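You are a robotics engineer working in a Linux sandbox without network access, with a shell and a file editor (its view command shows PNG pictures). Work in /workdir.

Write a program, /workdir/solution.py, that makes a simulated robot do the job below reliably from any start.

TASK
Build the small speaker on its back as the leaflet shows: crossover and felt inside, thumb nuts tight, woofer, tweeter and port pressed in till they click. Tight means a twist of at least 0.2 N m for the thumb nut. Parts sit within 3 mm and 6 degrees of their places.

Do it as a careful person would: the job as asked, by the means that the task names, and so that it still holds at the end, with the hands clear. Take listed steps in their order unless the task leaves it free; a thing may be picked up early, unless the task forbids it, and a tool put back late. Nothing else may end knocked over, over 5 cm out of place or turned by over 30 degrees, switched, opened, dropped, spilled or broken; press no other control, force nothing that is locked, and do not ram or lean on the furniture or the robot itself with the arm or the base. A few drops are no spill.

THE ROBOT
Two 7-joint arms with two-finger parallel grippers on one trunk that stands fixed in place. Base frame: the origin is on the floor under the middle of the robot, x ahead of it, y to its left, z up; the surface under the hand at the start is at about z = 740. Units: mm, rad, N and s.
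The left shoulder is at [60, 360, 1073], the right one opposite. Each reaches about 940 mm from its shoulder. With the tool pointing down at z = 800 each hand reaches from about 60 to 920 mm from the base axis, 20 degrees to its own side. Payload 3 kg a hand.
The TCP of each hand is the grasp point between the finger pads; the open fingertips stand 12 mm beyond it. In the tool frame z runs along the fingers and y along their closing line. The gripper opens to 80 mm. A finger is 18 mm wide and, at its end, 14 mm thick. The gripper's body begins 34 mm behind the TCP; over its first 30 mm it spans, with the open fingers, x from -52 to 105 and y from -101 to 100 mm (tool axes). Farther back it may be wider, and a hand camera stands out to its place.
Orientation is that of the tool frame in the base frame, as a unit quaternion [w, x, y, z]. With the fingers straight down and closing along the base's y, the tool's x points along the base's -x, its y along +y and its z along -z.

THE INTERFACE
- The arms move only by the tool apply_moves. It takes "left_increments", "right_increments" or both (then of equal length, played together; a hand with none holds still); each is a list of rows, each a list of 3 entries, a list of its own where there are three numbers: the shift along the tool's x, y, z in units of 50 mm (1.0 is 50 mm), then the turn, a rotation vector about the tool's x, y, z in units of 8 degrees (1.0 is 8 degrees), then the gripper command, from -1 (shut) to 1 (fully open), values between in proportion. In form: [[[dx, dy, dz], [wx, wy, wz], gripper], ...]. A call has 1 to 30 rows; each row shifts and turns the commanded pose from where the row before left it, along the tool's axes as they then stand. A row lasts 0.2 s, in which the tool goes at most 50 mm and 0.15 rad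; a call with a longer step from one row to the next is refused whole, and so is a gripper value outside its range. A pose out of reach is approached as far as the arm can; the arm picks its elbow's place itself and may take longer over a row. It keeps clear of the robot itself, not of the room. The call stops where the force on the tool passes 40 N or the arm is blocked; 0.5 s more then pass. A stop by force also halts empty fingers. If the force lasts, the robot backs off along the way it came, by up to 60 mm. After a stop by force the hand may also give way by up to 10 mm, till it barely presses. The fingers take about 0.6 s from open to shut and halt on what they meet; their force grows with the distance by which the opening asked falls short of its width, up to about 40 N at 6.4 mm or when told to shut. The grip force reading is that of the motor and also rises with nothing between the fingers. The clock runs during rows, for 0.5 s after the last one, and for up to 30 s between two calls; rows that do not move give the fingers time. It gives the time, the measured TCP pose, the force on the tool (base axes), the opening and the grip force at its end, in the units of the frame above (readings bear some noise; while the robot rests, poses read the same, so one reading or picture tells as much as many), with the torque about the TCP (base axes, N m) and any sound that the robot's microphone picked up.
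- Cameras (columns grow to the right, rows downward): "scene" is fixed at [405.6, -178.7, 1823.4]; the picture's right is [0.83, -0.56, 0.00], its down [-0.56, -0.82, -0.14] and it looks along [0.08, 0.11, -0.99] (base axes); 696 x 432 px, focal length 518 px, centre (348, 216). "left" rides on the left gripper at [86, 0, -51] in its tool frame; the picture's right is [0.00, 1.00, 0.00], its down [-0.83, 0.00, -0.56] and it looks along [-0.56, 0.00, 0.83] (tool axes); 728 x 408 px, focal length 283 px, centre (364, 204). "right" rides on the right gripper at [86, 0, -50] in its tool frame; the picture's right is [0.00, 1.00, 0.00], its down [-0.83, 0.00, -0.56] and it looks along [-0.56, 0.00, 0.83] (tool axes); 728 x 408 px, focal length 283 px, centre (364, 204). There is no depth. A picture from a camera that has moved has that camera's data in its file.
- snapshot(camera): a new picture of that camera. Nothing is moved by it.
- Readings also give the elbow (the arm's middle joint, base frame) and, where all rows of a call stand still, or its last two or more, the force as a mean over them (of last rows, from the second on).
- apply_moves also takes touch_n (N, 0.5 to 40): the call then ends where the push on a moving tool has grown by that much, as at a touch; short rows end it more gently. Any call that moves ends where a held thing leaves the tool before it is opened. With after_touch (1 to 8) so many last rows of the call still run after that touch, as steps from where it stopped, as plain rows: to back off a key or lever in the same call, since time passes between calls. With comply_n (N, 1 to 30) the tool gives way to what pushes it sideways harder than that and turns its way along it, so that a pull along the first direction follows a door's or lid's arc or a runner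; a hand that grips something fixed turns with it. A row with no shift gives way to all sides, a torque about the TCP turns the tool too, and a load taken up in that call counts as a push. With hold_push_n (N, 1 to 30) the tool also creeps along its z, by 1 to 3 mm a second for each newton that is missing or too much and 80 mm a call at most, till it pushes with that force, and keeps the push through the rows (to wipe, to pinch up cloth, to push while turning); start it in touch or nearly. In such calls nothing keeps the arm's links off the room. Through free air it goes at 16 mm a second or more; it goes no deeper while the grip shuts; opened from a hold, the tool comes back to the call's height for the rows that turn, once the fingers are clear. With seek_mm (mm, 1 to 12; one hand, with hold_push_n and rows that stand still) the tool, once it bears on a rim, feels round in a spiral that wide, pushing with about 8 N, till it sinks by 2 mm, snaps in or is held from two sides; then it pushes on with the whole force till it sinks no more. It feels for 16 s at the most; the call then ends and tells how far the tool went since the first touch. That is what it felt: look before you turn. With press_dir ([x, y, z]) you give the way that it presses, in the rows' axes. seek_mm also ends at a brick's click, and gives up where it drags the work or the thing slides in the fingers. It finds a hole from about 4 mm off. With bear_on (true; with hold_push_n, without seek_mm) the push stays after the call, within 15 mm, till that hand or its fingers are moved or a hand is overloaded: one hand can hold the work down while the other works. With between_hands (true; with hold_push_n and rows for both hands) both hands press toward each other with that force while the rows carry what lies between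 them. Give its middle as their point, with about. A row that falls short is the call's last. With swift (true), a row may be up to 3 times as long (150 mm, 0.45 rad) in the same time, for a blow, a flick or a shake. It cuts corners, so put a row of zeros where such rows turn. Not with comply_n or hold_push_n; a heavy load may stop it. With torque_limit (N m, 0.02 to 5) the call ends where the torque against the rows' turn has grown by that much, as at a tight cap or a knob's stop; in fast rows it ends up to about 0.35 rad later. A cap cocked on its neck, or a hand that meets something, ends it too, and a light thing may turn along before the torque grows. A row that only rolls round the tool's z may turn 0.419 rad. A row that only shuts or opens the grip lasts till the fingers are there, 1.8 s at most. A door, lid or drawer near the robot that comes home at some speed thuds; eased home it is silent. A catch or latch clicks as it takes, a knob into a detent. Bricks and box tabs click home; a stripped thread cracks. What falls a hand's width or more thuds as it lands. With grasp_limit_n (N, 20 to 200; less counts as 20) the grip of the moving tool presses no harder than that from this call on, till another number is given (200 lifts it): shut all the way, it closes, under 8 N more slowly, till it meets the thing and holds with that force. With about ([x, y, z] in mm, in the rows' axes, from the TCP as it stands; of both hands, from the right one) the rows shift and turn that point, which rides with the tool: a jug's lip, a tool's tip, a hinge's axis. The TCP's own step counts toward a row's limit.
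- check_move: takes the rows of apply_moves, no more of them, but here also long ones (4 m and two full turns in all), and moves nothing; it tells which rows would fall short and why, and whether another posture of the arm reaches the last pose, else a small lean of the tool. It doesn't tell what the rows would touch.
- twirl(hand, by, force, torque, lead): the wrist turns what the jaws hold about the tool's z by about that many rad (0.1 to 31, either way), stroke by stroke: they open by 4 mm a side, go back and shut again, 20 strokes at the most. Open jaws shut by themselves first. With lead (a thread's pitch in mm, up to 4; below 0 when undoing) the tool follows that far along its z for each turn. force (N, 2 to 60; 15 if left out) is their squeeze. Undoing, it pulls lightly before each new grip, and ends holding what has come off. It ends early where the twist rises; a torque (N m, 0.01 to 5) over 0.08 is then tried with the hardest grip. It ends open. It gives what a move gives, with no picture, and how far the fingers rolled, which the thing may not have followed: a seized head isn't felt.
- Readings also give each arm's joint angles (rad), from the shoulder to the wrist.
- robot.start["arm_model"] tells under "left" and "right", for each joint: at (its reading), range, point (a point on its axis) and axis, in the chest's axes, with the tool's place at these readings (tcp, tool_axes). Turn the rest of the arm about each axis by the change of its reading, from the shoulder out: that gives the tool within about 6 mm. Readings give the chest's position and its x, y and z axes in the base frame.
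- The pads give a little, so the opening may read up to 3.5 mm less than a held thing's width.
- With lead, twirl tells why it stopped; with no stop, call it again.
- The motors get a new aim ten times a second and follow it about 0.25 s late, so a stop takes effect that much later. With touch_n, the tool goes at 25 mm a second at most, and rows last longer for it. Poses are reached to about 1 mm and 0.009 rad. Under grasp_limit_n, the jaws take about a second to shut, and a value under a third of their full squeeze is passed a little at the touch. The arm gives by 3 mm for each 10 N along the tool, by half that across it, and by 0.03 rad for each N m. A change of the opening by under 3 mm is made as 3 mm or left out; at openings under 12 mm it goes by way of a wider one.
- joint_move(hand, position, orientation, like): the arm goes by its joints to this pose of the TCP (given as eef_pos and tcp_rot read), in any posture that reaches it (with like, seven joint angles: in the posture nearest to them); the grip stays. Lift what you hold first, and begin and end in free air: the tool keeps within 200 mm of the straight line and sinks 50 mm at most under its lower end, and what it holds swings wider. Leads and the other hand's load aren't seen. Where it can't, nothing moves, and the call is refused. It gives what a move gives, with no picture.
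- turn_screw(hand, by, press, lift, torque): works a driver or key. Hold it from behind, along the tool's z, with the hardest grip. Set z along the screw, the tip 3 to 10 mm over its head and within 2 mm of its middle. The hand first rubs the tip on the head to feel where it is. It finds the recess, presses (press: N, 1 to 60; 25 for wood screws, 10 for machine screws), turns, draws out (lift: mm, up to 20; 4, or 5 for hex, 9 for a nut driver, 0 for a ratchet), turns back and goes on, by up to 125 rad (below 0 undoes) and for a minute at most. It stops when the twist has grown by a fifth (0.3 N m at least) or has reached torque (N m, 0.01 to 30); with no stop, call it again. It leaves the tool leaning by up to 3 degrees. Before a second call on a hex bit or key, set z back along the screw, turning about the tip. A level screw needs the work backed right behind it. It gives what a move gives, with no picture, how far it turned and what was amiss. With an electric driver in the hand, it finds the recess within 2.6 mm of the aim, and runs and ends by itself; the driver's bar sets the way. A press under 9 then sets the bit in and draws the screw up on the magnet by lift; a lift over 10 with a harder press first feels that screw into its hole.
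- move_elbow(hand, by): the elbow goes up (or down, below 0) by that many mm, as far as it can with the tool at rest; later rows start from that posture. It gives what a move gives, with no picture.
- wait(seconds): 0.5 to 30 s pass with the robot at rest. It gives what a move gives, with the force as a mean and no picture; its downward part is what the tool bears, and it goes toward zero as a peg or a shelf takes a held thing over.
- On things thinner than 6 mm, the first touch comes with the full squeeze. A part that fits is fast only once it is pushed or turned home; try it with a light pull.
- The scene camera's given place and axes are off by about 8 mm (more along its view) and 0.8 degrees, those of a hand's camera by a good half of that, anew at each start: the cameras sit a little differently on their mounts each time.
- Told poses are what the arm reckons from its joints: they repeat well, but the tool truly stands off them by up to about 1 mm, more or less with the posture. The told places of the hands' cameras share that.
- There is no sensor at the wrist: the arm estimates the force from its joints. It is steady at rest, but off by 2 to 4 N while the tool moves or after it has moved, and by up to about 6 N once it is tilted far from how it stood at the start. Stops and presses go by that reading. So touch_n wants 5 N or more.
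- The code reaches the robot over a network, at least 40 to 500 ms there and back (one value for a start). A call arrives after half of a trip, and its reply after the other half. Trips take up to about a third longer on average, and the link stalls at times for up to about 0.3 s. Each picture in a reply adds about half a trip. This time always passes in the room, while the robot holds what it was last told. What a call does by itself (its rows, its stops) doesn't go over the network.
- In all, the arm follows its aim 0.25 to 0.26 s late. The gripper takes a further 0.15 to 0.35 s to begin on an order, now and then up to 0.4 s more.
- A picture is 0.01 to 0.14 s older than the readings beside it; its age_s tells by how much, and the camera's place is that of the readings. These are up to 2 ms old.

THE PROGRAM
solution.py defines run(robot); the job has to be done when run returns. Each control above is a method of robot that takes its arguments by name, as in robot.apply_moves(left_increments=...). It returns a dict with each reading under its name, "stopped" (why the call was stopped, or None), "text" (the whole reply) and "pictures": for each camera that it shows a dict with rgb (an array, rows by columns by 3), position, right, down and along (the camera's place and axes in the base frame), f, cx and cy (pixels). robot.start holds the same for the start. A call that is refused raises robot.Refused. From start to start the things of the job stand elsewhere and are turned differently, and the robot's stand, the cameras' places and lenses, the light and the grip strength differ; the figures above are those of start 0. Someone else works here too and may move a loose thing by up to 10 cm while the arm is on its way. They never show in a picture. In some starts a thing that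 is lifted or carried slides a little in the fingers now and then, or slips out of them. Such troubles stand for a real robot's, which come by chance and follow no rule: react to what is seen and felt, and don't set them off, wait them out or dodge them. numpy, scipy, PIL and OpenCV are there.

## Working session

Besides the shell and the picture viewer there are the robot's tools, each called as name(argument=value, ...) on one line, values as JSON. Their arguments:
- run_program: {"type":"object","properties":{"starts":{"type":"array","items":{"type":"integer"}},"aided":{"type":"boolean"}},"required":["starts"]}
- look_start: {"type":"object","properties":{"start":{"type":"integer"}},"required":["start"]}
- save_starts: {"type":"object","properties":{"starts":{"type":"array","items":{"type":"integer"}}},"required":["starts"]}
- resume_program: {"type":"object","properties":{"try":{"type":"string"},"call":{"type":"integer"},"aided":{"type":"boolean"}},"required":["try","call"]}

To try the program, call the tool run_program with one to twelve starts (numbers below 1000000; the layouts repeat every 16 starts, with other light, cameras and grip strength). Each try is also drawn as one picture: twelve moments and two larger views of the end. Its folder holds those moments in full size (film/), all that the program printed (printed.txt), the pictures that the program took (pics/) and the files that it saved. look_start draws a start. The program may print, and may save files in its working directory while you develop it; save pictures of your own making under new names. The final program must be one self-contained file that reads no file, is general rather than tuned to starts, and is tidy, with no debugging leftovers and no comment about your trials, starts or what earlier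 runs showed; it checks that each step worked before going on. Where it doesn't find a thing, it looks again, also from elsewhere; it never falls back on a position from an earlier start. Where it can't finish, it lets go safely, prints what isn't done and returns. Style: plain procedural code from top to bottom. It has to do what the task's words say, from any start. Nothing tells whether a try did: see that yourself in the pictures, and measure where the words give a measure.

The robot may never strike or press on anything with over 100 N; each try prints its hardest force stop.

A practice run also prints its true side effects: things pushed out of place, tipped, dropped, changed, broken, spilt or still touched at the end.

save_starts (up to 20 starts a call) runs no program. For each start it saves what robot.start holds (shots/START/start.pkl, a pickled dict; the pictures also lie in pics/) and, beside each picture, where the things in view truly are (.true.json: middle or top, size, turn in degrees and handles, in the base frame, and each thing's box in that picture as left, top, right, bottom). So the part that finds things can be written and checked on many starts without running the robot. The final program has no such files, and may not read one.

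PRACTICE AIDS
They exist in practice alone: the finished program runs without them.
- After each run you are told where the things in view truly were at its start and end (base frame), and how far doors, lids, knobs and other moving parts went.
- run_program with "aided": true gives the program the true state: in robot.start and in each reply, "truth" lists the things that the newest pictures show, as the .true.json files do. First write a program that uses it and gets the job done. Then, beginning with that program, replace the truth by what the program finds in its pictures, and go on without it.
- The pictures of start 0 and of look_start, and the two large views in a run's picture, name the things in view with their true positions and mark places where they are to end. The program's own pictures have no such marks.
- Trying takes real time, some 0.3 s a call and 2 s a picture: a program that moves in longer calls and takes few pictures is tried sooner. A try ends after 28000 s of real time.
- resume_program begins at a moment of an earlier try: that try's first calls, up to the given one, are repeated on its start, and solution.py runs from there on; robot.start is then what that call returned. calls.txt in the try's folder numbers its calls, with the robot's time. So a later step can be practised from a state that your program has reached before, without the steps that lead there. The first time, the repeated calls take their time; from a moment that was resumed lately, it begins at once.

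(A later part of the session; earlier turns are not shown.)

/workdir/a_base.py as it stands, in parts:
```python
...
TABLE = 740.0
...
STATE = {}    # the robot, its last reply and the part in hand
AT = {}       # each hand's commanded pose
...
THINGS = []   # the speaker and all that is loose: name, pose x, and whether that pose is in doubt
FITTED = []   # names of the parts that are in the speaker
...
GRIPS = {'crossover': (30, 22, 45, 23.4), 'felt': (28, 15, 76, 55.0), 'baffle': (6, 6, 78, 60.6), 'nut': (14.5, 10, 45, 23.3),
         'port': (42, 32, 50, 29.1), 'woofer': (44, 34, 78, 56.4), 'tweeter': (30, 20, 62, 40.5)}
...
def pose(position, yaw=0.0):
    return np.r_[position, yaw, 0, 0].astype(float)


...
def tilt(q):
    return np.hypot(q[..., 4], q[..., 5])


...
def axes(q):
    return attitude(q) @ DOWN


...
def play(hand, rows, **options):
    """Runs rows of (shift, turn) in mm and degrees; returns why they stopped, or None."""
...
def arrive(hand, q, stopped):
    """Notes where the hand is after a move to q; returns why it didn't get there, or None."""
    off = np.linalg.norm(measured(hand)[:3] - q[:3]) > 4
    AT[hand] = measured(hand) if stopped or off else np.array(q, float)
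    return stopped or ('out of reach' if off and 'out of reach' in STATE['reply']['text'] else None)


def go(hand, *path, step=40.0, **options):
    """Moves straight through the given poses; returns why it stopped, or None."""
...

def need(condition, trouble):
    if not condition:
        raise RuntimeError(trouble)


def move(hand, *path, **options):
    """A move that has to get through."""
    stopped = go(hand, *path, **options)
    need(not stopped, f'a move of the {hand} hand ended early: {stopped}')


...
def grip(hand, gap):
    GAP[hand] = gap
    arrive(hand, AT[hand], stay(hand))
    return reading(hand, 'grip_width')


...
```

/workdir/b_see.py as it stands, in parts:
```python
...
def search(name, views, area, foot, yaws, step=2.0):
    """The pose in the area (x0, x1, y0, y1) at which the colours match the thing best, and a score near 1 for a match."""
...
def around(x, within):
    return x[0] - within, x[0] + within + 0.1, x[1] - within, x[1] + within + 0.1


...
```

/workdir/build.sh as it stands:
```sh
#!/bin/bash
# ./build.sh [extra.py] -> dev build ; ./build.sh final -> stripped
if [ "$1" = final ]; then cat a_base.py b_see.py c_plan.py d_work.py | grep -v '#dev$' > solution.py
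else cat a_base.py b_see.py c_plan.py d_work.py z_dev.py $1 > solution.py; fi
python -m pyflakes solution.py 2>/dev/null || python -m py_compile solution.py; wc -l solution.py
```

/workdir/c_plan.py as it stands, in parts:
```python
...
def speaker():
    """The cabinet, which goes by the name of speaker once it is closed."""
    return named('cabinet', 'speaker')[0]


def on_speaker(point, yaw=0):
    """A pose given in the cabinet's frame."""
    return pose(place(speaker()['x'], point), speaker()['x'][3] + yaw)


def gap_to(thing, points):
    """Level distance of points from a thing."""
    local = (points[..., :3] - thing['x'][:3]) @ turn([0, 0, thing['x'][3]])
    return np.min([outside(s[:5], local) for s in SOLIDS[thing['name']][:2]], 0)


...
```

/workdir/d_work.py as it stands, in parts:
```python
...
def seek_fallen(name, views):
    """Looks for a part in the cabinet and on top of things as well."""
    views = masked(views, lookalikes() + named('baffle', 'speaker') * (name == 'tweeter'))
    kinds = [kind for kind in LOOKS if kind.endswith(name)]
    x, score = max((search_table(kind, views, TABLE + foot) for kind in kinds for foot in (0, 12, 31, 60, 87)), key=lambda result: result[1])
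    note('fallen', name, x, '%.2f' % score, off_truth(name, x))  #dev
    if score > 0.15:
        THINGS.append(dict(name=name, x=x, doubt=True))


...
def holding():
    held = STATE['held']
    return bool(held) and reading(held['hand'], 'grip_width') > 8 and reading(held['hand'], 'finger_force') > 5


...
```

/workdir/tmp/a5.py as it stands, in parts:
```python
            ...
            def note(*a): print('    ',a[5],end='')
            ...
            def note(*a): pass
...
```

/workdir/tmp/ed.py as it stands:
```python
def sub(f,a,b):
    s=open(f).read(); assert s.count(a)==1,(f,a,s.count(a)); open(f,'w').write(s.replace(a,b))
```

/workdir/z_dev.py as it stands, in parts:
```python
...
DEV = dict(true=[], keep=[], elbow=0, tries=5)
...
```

View /workdir/runs/033_start45/film.png

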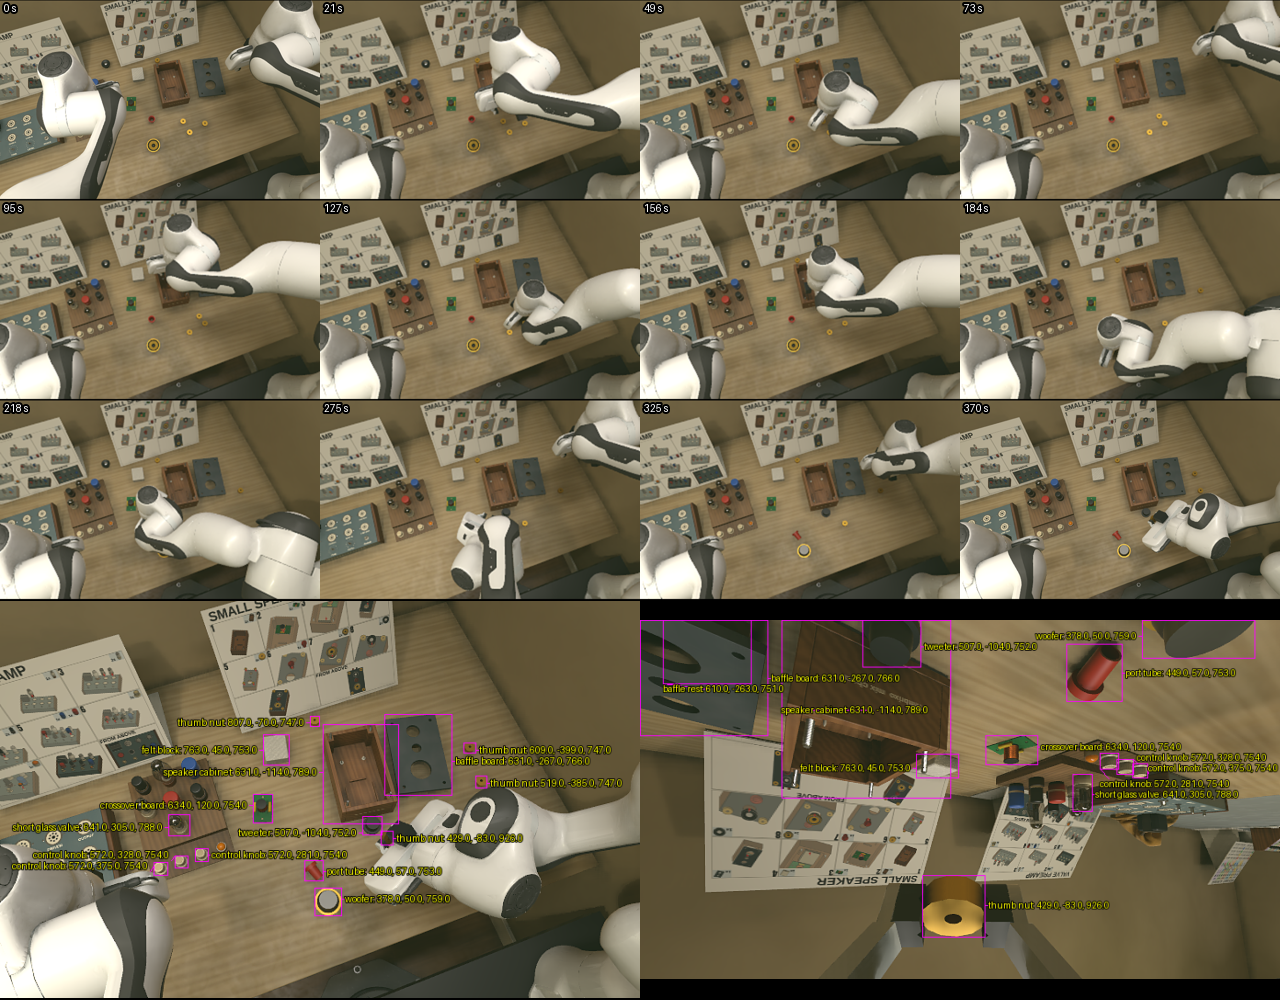

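```bash
cd /workdir && python - <<'EOF'
exec(open('tmp/ed.py').read())
s=open('a_base.py').read()
a=s.index("def go("); b=s.index("def need(")
s=s[:a]+'''def go(hand, *path, step=40.0, back_off=True, **options):
    """Moves straight through the given poses; returns why it stopped, or None. An arm that is blocked backs off."""
    poses = [AT[hand]]
    for q in path:
        d = q - poses[-1]
        n = max(1, int(np.ceil(max(np.linalg.norm(d[:3]) / step, (abs(d[3]) + tilt(d)) / 8))))
        poses += list(np.linspace(poses[-1], q, n + 1)[1:])
    rows = [(axes(a).T @ (b - a)[:3], np.degrees(Rot.from_matrix(axes(a).T @ axes(b)).as_rotvec())) for a, b in zip(poses, poses[1:])]
    stopped = arrive(hand, poses[-1], play(hand, rows, **options))
    if back_off and 'blocked' in (stopped or ''):
        reached = np.linalg.norm(poses - AT[hand], axis=1).argmin()
        go(hand, poses[max(reached - 4, 0)], back_off=False)
    return stopped


'''+s[b:]
open('a_base.py','w').write(s)
sub('d_work.py','''    """Looks for a part in the cabinet and on top of things as well."""''','''    """Looks for a part in the cabinet and on top of things as well. The dark tweeter doesn't show on the baffle from afar."""''')
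sub('d_work.py','''    if score > 0.15:
        THINGS.append(dict(name=name, x=x, doubt=True))
''','''    if score < 0.3 and name == 'tweeter' and 'baffle' in FITTED:
        x, score = max((search(name, views, around(on_speaker((0, 0, 0)), 100), TABLE + 87, [0]),), key=lambda result: result[1])
    if score > 0.15:
        THINGS.append(dict(name=name, x=x, doubt=True))
''') if 0 else None
EOF
git diff 2>/dev/null | head -0
cat > e7.py <<'EOF'


_hover, SAB = hover, {}
def hover(hand, q):
    _hover(hand, q)
    if holding() and hand == 'right' and gap_to(speaker(), q) < 0 and STATE['held']['thing']['name'] not in SAB:
        name = STATE['held']['thing']['name']; SAB[name] = 1
        dice = np.random.default_rng(int(abs(q[0] * 100)))
        d = dice.uniform(-1, 1, 2) * dice.choice([2, 12, 25])
        move(hand, AT[hand] + pose([*d, -dice.uniform(0, 15)]))
        note('SABOTAGE', name, d, AT[hand])
        grip(hand, GRIPS[name][2])
        raise RuntimeError('sabotage ' + name)
def screw_down(stud): pass
_attempt = attempt
def attempt(title, *a):
    ok = _attempt(title, *a)
    if not ok: print('FAILED', title)
    return ok or title not in ('crossover', 'felt', 'baffle')
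def dev_steps(steps): return steps[:3] + steps[-3:] + steps[3:4]
DEV['tries'] = 4
EOF
./build.sh e7.py
```

```text
1555 solution.py
```

run_program(starts=[34,38,40,42,47], aided=true)

```text
start 34: the program ran to its end; ended at 299 s after 152 calls; force stops 0; side effects: none; picture: runs/034_start34/film.png
truly, at the start (base frame, mm): speaker cabinet middle [648.0, -95.0, 789.0], turned -93.0 degrees; crossover board middle [455.0, -1.0, 754.0], turned -101.0 degrees; felt block middle [764.0, 29.0, 753.0], turned -78.0 degrees; baffle board middle [633.0, -277.0, 766.0], turned -89.0 degrees; woofer middle [524.0, 130.0, 759.0], turned 177.0 degrees; tweeter middle [725.0, 123.0, 752.0], turned -107.0 degrees; port tube middle [602.0, 100.0, 758.0], turned 158.0 degrees; thumb nut middle [663.0, 8.0, 747.0], turned -78.0 degrees; thumb nut middle [668.0, 89.0, 747.0], turned -166.0 degrees; thumb nut middle [786.0, -200.0, 747.0], turned -159.0 degrees; thumb nut middle [459.0, -103.0, 747.0], turned -42.0 degrees; short glass valve middle [641.0, 305.0, 788.0], turned -90.0 degrees; tall glass valve middle [765.0, 305.0, 802.0], turned -90.0 degrees; metal valve middle [703.0, 245.0, 779.0], turned -90.0 degrees; transformer module middle [703.0, 305.0, 775.0], turned -90.0 degrees; short glass valve middle [703.0, 365.0, 788.0], turned -90.0 degrees
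truly, at the end (base frame, mm): speaker cabinet middle [648.0, -95.0, 789.0], turned -93.0 degrees; crossover board middle [651.0, -97.0, 768.0], turned -87.0 degrees; felt block middle [764.0, 29.0, 753.0], turned -78.0 degrees; baffle board middle [633.0, -277.0, 766.0], turned -89.0 degrees; woofer middle [524.0, 130.0, 759.0], turned 177.0 degrees; tweeter middle [725.0, 123.0, 752.0], turned -107.0 degrees; port tube middle [602.0, 100.0, 758.0], turned 158.0 degrees; thumb nut middle [663.0, 8.0, 747.0], turned -78.0 degrees; thumb nut middle [668.0, 89.0, 747.0], turned -166.0 degrees; thumb nut middle [786.0, -200.0, 747.0], turned -159.0 degrees; thumb nut middle [459.0, -103.0, 747.0], turned -42.0 degrees; baffle rest middle [611.0, -277.0, 751.0], turned -89.0 degrees; control knob middle [572.0, 375.0, 754.0], turned -90.0 degrees; control knob middle [572.0, 328.0, 754.0], turned -90.0 degrees; short glass valve middle [641.0, 305.0, 788.0], turned -90.0 degrees; control knob middle [572.0, 281.0, 754.0], turned -90.0 degrees
crossover: a move of the right hand ended early: stopped in row 6 (right hand): the held thing left the tool; the commanded pose is now the measured one
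crossover: a move of the right hand ended early: stopped in row 6 (right hand): the held thing left the tool; the commanded pose is now the measured one
crossover: sabotage crossover
crossover: the right hand did not get through: out of reach
FAILED crossover
Not done: crossover, felt, baffle, port, woofer, tweeter, thumb nut 1

start 38: the program ran to its end; ended at 2221 s after 1006 calls; force stops 0; side effects: none; picture: runs/034_start38/film.png
truly, at the start (base frame, mm): speaker cabinet middle [790.0, -118.0, 789.0], turned 86.0 degrees; crossover board middle [528.0, -49.0, 754.0], turned 139.0 degrees; felt block middle [834.0, 54.0, 753.0], turned -97.0 degrees; baffle board middle [805.0, -268.0, 766.0], turned -88.0 degrees; woofer middle [744.0, 23.0, 759.0], turned -22.0 degrees; tweeter middle [700.0, 151.0, 752.0], turned -58.0 degrees; port tube middle [619.0, 144.0, 758.0], turned -52.0 degrees; thumb nut middle [580.0, -245.0, 747.0], turned -152.0 degrees; thumb nut middle [774.0, 138.0, 747.0], turned -167.0 degrees; thumb nut middle [801.0, -409.0, 747.0], turned 164.0 degrees; thumb nut middle [619.0, -4.0, 747.0], turned 92.0 degrees; lamp lens middle [672.0, 234.0, 754.0], turned -90.0 degrees; short glass valve middle [741.0, 305.0, 788.0], turned -90.0 degrees; control knob middle [672.0, 281.0, 754.0], turned -90.0 degrees; control knob middle [672.0, 328.0, 754.0], turned -90.0 degrees; metal valve middle [803.0, 245.0, 779.0], turned -90.0 degrees
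truly, at the end (base frame, mm): speaker cabinet middle [686.0, -117.0, 789.0], turned 85.0 degrees; felt block middle [738.0, -124.0, 765.0], turned -95.0 degrees; baffle board middle [693.0, -118.0, 822.0], turned 85.0 degrees; woofer middle [642.0, -323.0, 759.0], turned 38.0 degrees; tweeter middle [635.0, -113.0, 824.0], turned -65.0 degrees; port tube middle [683.0, -84.0, 840.0], turned -126.0 degrees; thumb nut middle [580.0, -245.0, 747.0], turned -152.0 degrees; thumb nut middle [774.0, 138.0, 747.0], turned -167.0 degrees; thumb nut middle [476.0, -54.0, 747.0], turned 78.0 degrees; thumb nut middle [519.0, 66.0, 747.0], turned 92.0 degrees; baffle rest middle [784.0, -269.0, 751.0], turned -88.0 degrees; control knob middle [672.0, 375.0, 754.0], turned -90.0 degrees; control knob middle [672.0, 328.0, 754.0], turned -90.0 degrees; control knob middle [672.0, 281.0, 754.0], turned -90.0 degrees; lamp lens middle [672.0, 234.0, 754.0], turned -90.0 degrees; short glass valve middle [741.0, 305.0, 788.0], turned -90.0 degrees
crossover: sabotage crossover
felt: sabotage felt
baffle: sabotage baffle
port: sabotage port
port: the port could not be made out
port: the port could not be made out
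port: the port could not be made out
FAILED port
woofer: sabotage woofer
woofer: the port could not be made out
woofer: the port could not be made out
woofer: the port could not be made out
FAILED woofer
tweeter: sabotage tweeter
tweeter: the port could not be made out
tweeter: the port could not be made out
tweeter: the port could not be made out
FAILED tweeter
thumb nut 1: sabotage nut
thumb nut 1: the port could not be made out
thumb nut 1: the port could not be made out
thumb nut 1: the port could not be made out
FAILED thumb nut 1
The speaker is built.

start 40: the program ran to its end; ended at 382 s after 193 calls; force stops 0; side effects: none; picture: runs/034_start40/film.png
truly, at the start (base frame, mm): speaker cabinet middle [700.0, -159.0, 789.0], turned -93.0 degrees; crossover board middle [655.0, 103.0, 754.0], turned -5.0 degrees; felt block middle [783.0, 0.0, 753.0], turned -155.0 degrees; baffle board middle [750.0, -360.0, 766.0], turned -115.0 degrees; woofer middle [481.0, -56.0, 759.0], turned -161.0 degrees; tweeter middle [561.0, 32.0, 752.0], turned -66.0 degrees; port tube middle [772.0, 95.0, 758.0], turned 122.0 degrees; thumb nut middle [544.0, -174.0, 747.0], turned 71.0 degrees; thumb nut middle [674.0, 7.0, 747.0], turned -90.0 degrees; thumb nut middle [572.0, -402.0, 747.0], turned 43.0 degrees; thumb nut middle [587.0, -258.0, 747.0], turned -76.0 degrees; short glass valve middle [691.0, 255.0, 788.0], turned -90.0 degrees; control knob middle [622.0, 231.0, 754.0], turned -90.0 degrees; lamp lens middle [622.0, 184.0, 754.0], turned -90.0 degrees; control knob middle [622.0, 278.0, 754.0], turned -90.0 degrees; control knob middle [622.0, 325.0, 754.0], turned -90.0 degrees
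truly, at the end (base frame, mm): speaker cabinet middle [701.0, -159.0, 789.0], turned -93.0 degrees; crossover board middle [752.0, -145.0, 771.0], turned 69.0 degrees; felt block middle [783.0, 0.0, 753.0], turned -155.0 degrees; baffle board middle [750.0, -360.0, 766.0], turned -115.0 degrees; woofer middle [481.0, -56.0, 759.0], turned -161.0 degrees; tweeter middle [561.0, 32.0, 752.0], turned -66.0 degrees; port tube middle [772.0, 95.0, 758.0], turned 122.0 degrees; thumb nut middle [544.0, -174.0, 747.0], turned 71.0 degrees; thumb nut middle [674.0, 7.0, 747.0], turned -90.0 degrees; thumb nut middle [572.0, -402.0, 747.0], turned 43.0 degrees; thumb nut middle [587.0, -258.0, 747.0], turned -76.0 degrees; baffle rest middle [731.0, -351.0, 751.0], turned -115.0 degrees; short glass valve middle [691.0, 255.0, 788.0], turned -90.0 degrees; lamp lens middle [622.0, 184.0, 754.0], turned -90.0 degrees; short glass valve middle [753.0, 315.0, 788.0], turned -90.0 degrees; transformer module middle [753.0, 255.0, 775.0], turned -90.0 degrees
crossover: sabotage crossover
crossover: the fingers missed the crossover
crossover: the fingers missed the crossover
crossover: the fingers missed the crossover
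FAILED crossover
Not done: crossover, felt, baffle, port, woofer, tweeter, thumb nut 1

start 42: the program ran to its end; ended at 1871 s after 903 calls; force stops 0; side effects: none; picture: runs/034_start42/film.png
truly, at the start (base frame, mm): speaker cabinet middle [625.0, -106.0, 789.0], turned -92.0 degrees; crossover board middle [585.0, 150.0, 754.0], turned 95.0 degrees; felt block middle [698.0, 158.0, 753.0], turned -79.0 degrees; baffle board middle [665.0, -315.0, 766.0], turned -79.0 degrees; woofer middle [670.0, 41.0, 759.0], turned 155.0 degrees; tweeter middle [761.0, 78.0, 752.0], turned 81.0 degrees; port tube middle [468.0, 69.0, 758.0], turned 83.0 degrees; thumb nut middle [471.0, -20.0, 747.0], turned 2.0 degrees; thumb nut middle [761.0, 1.0, 747.0], turned 86.0 degrees; thumb nut middle [532.0, -206.0, 747.0], turned -21.0 degrees; thumb nut middle [446.0, -291.0, 747.0], turned -73.0 degrees; metal valve middle [703.0, 245.0, 779.0], turned -90.0 degrees; short glass valve middle [641.0, 305.0, 788.0], turned -90.0 degrees; lamp lens middle [572.0, 234.0, 754.0], turned -90.0 degrees; transformer module middle [765.0, 245.0, 780.0], turned -90.0 degrees; transformer module middle [703.0, 305.0, 775.0], turned -90.0 degrees
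truly, at the end (base frame, mm): speaker cabinet middle [628.0, -107.0, 789.0], turned -91.0 degrees; baffle board middle [622.0, -106.0, 822.0], turned -92.0 degrees; woofer middle [578.0, -105.0, 816.0], turned -177.0 degrees; tweeter middle [680.0, -108.0, 824.0], turned 45.0 degrees; port tube middle [634.0, -107.0, 817.0], turned -10.0 degrees; thumb nut middle [471.0, -20.0, 747.0], turned 2.0 degrees; thumb nut middle [761.0, 1.0, 747.0], turned 86.0 degrees; thumb nut middle [532.0, -206.0, 747.0], turned -21.0 degrees; thumb nut middle [520.0, -399.0, 747.0], turned -87.0 degrees; baffle rest middle [643.0, -319.0, 751.0], turned -79.0 degrees; control knob middle [572.0, 375.0, 754.0], turned -90.0 degrees; control knob middle [572.0, 328.0, 754.0], turned -90.0 degrees; short glass valve middle [641.0, 305.0, 788.0], turned -90.0 degrees; control knob middle [572.0, 281.0, 754.0], turned -90.0 degrees; lamp lens middle [572.0, 234.0, 754.0], turned -90.0 degrees; short glass valve middle [703.0, 365.0, 788.0], turned -90.0 degrees
crossover: sabotage crossover
crossover: a move of the left hand ended early: stopped in row 4 (left hand): the held thing left the tool; the commanded pose is now the measured one
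crossover: a move of the left hand ended early: stopped in row 6 (left hand): the held thing left the tool; the commanded pose is now the measured one
felt: sabotage felt
baffle: sabotage baffle
port: sabotage port
woofer: sabotage woofer
tweeter: sabotage tweeter
tweeter: the right hand did not get through: out of reach
tweeter: the right hand did not get through: out of reach
tweeter: the right hand did not get through: out of reach
FAILED tweeter
thumb nut 1: the right hand did not get through: stopped in row 11 (right hand): the arm was blocked; the commanded pose is now the measured one
thumb nut 1: the right hand did not get through: out of reach
thumb nut 1: the right hand did not get through: out of reach
thumb nut 1: the right hand did not get through: out of reach
FAILED thumb nut 1
The speaker is built.

start 47: the program ran to its end; ended at 399 s after 202 calls; force stops 0; side effects: none; picture: runs/034_start47/film.png
truly, at the start (base frame, mm): speaker cabinet middle [740.0, -143.0, 789.0], turned -98.0 degrees; crossover board middle [533.0, -210.0, 754.0], turned -124.0 degrees; felt block middle [825.0, -5.0, 753.0], turned -81.0 degrees; baffle board middle [693.0, -318.0, 766.0], turned -87.0 degrees; woofer middle [501.0, 19.0, 759.0], turned 66.0 degrees; tweeter middle [741.0, -10.0, 752.0], turned 73.0 degrees; port tube middle [781.0, 99.0, 758.0], turned -73.0 degrees; thumb nut middle [550.0, -102.0, 747.0], turned 89.0 degrees; thumb nut middle [656.0, 66.0, 747.0], turned 50.0 degrees; thumb nut middle [518.0, -343.0, 747.0], turned 22.0 degrees; thumb nut middle [693.0, -444.0, 747.0], turned 131.0 degrees; baffle rest middle [672.0, -319.0, 751.0], turned -87.0 degrees; short glass valve middle [691.0, 255.0,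 788.0], turned -90.0 degrees; metal valve middle [753.0, 195.0, 779.0], turned -90.0 degrees; transformer module middle [753.0, 255.0, 775.0], turned -90.0 degrees; control knob middle [622.0, 231.0, 754.0], turned -90.0 degrees
truly, at the end (base frame, mm): speaker cabinet middle [716.0, -168.0, 789.0], turned -97.0 degrees; crossover board middle [781.0, -174.0, 768.0], turned -97.0 degrees; felt block middle [825.0, -5.0, 753.0], turned -81.0 degrees; baffle board middle [693.0, -318.0, 766.0], turned -87.0 degrees; woofer middle [501.0, 19.0, 759.0], turned 66.0 degrees; tweeter middle [741.0, -10.0, 752.0], turned 73.0 degrees; port tube middle [781.0, 99.0, 758.0], turned -73.0 degrees; thumb nut middle [550.0, -102.0, 747.0], turned 89.0 degrees; thumb nut middle [656.0, 66.0, 747.0], turned 50.0 degrees; thumb nut middle [518.0, -343.0, 747.0], turned 22.0 degrees; thumb nut middle [693.0, -444.0, 747.0], turned 131.0 degrees; baffle rest middle [672.0, -319.0, 751.0], turned -87.0 degrees; control knob middle [622.0, 325.0, 754.0], turned -90.0 degrees; control knob middle [622.0, 278.0, 754.0], turned -90.0 degrees; control knob middle [622.0, 231.0, 754.0], turned -90.0 degrees; short glass valve middle [691.0, 255.0, 788.0], turned -90.0 degrees
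crossover: sabotage crossover
crossover: the right hand did not get down: stopped in row 3 (right hand): the force on the tool changed by as much as was asked; the commanded pose now lies on the row's line, as far along as the tool got
crossover: the right hand did not get down: stopped in row 3 (right hand): the force on the tool changed by as much as was asked; the commanded pose now lies on the row's line, as far along as the tool got
crossover: the right hand did not get down: stopped in row 3 (right hand): the force on the tool changed by as much as was asked; the commanded pose now lies on the row's line, as far along as the tool got
FAILED crossover
Not done: crossover, felt, baffle, port, woofer, tweeter, thumb nut 1
```

```bash
cd /workdir && wc -l *.py && cat build.sh && cat tmp/L.sh && ls runs | tail -15
```

```text
   366 a_base.py
    64 aid.py
   306 b_see.py
    59 ba.py
   234 c_plan.py
   568 d_work.py
    17 data.py
    59 det.py
    46 e1.py
    16 e2.py
    27 e3.py
    26 e4.py
    32 e5.py
    17 e6.py
    21 e7.py
    61 head.py
    35 lib.py
   141 per.py
    61 plan.py
     9 show.py
  1555 solution.py
    18 tools.py
    65 vis.py
    60 z_dev.py
  3863 total
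#!/bin/bash
# ./build.sh [extra.py] -> dev build ; ./build.sh final -> stripped
if [ "$1" = final ]; then cat a_base.py b_see.py c_plan.py d_work.py | grep -v '#dev$' > solution.py
else cat a_base.py b_see.py c_plan.py d_work.py z_dev.py $1 > solution.py; fi
python -m pyflakes solution.py 2>/dev/null || python -m py_compile solution.py; wc -l solution.py
#!/bin/bash
# tmp/L.sh run [pattern]
grep -E "${2:-STEP|TROUBLE|MOVED|SLID|leant|thud|left the|ELBOW|CONFIRM}" $1/log.txt | sed -e 's/; the commanded pose.*//' -e "s/'hardest press[^']*', //" -e "s/'stops so far[^']*'//" | cut -c1-${3:-200}
032_start56
032_start58
032_start59
032_start63
032_start65
032_start71
033_start43
033_start45
033_start68
033_start72
034_start34
034_start38
034_start40
034_start42
034_start47
```

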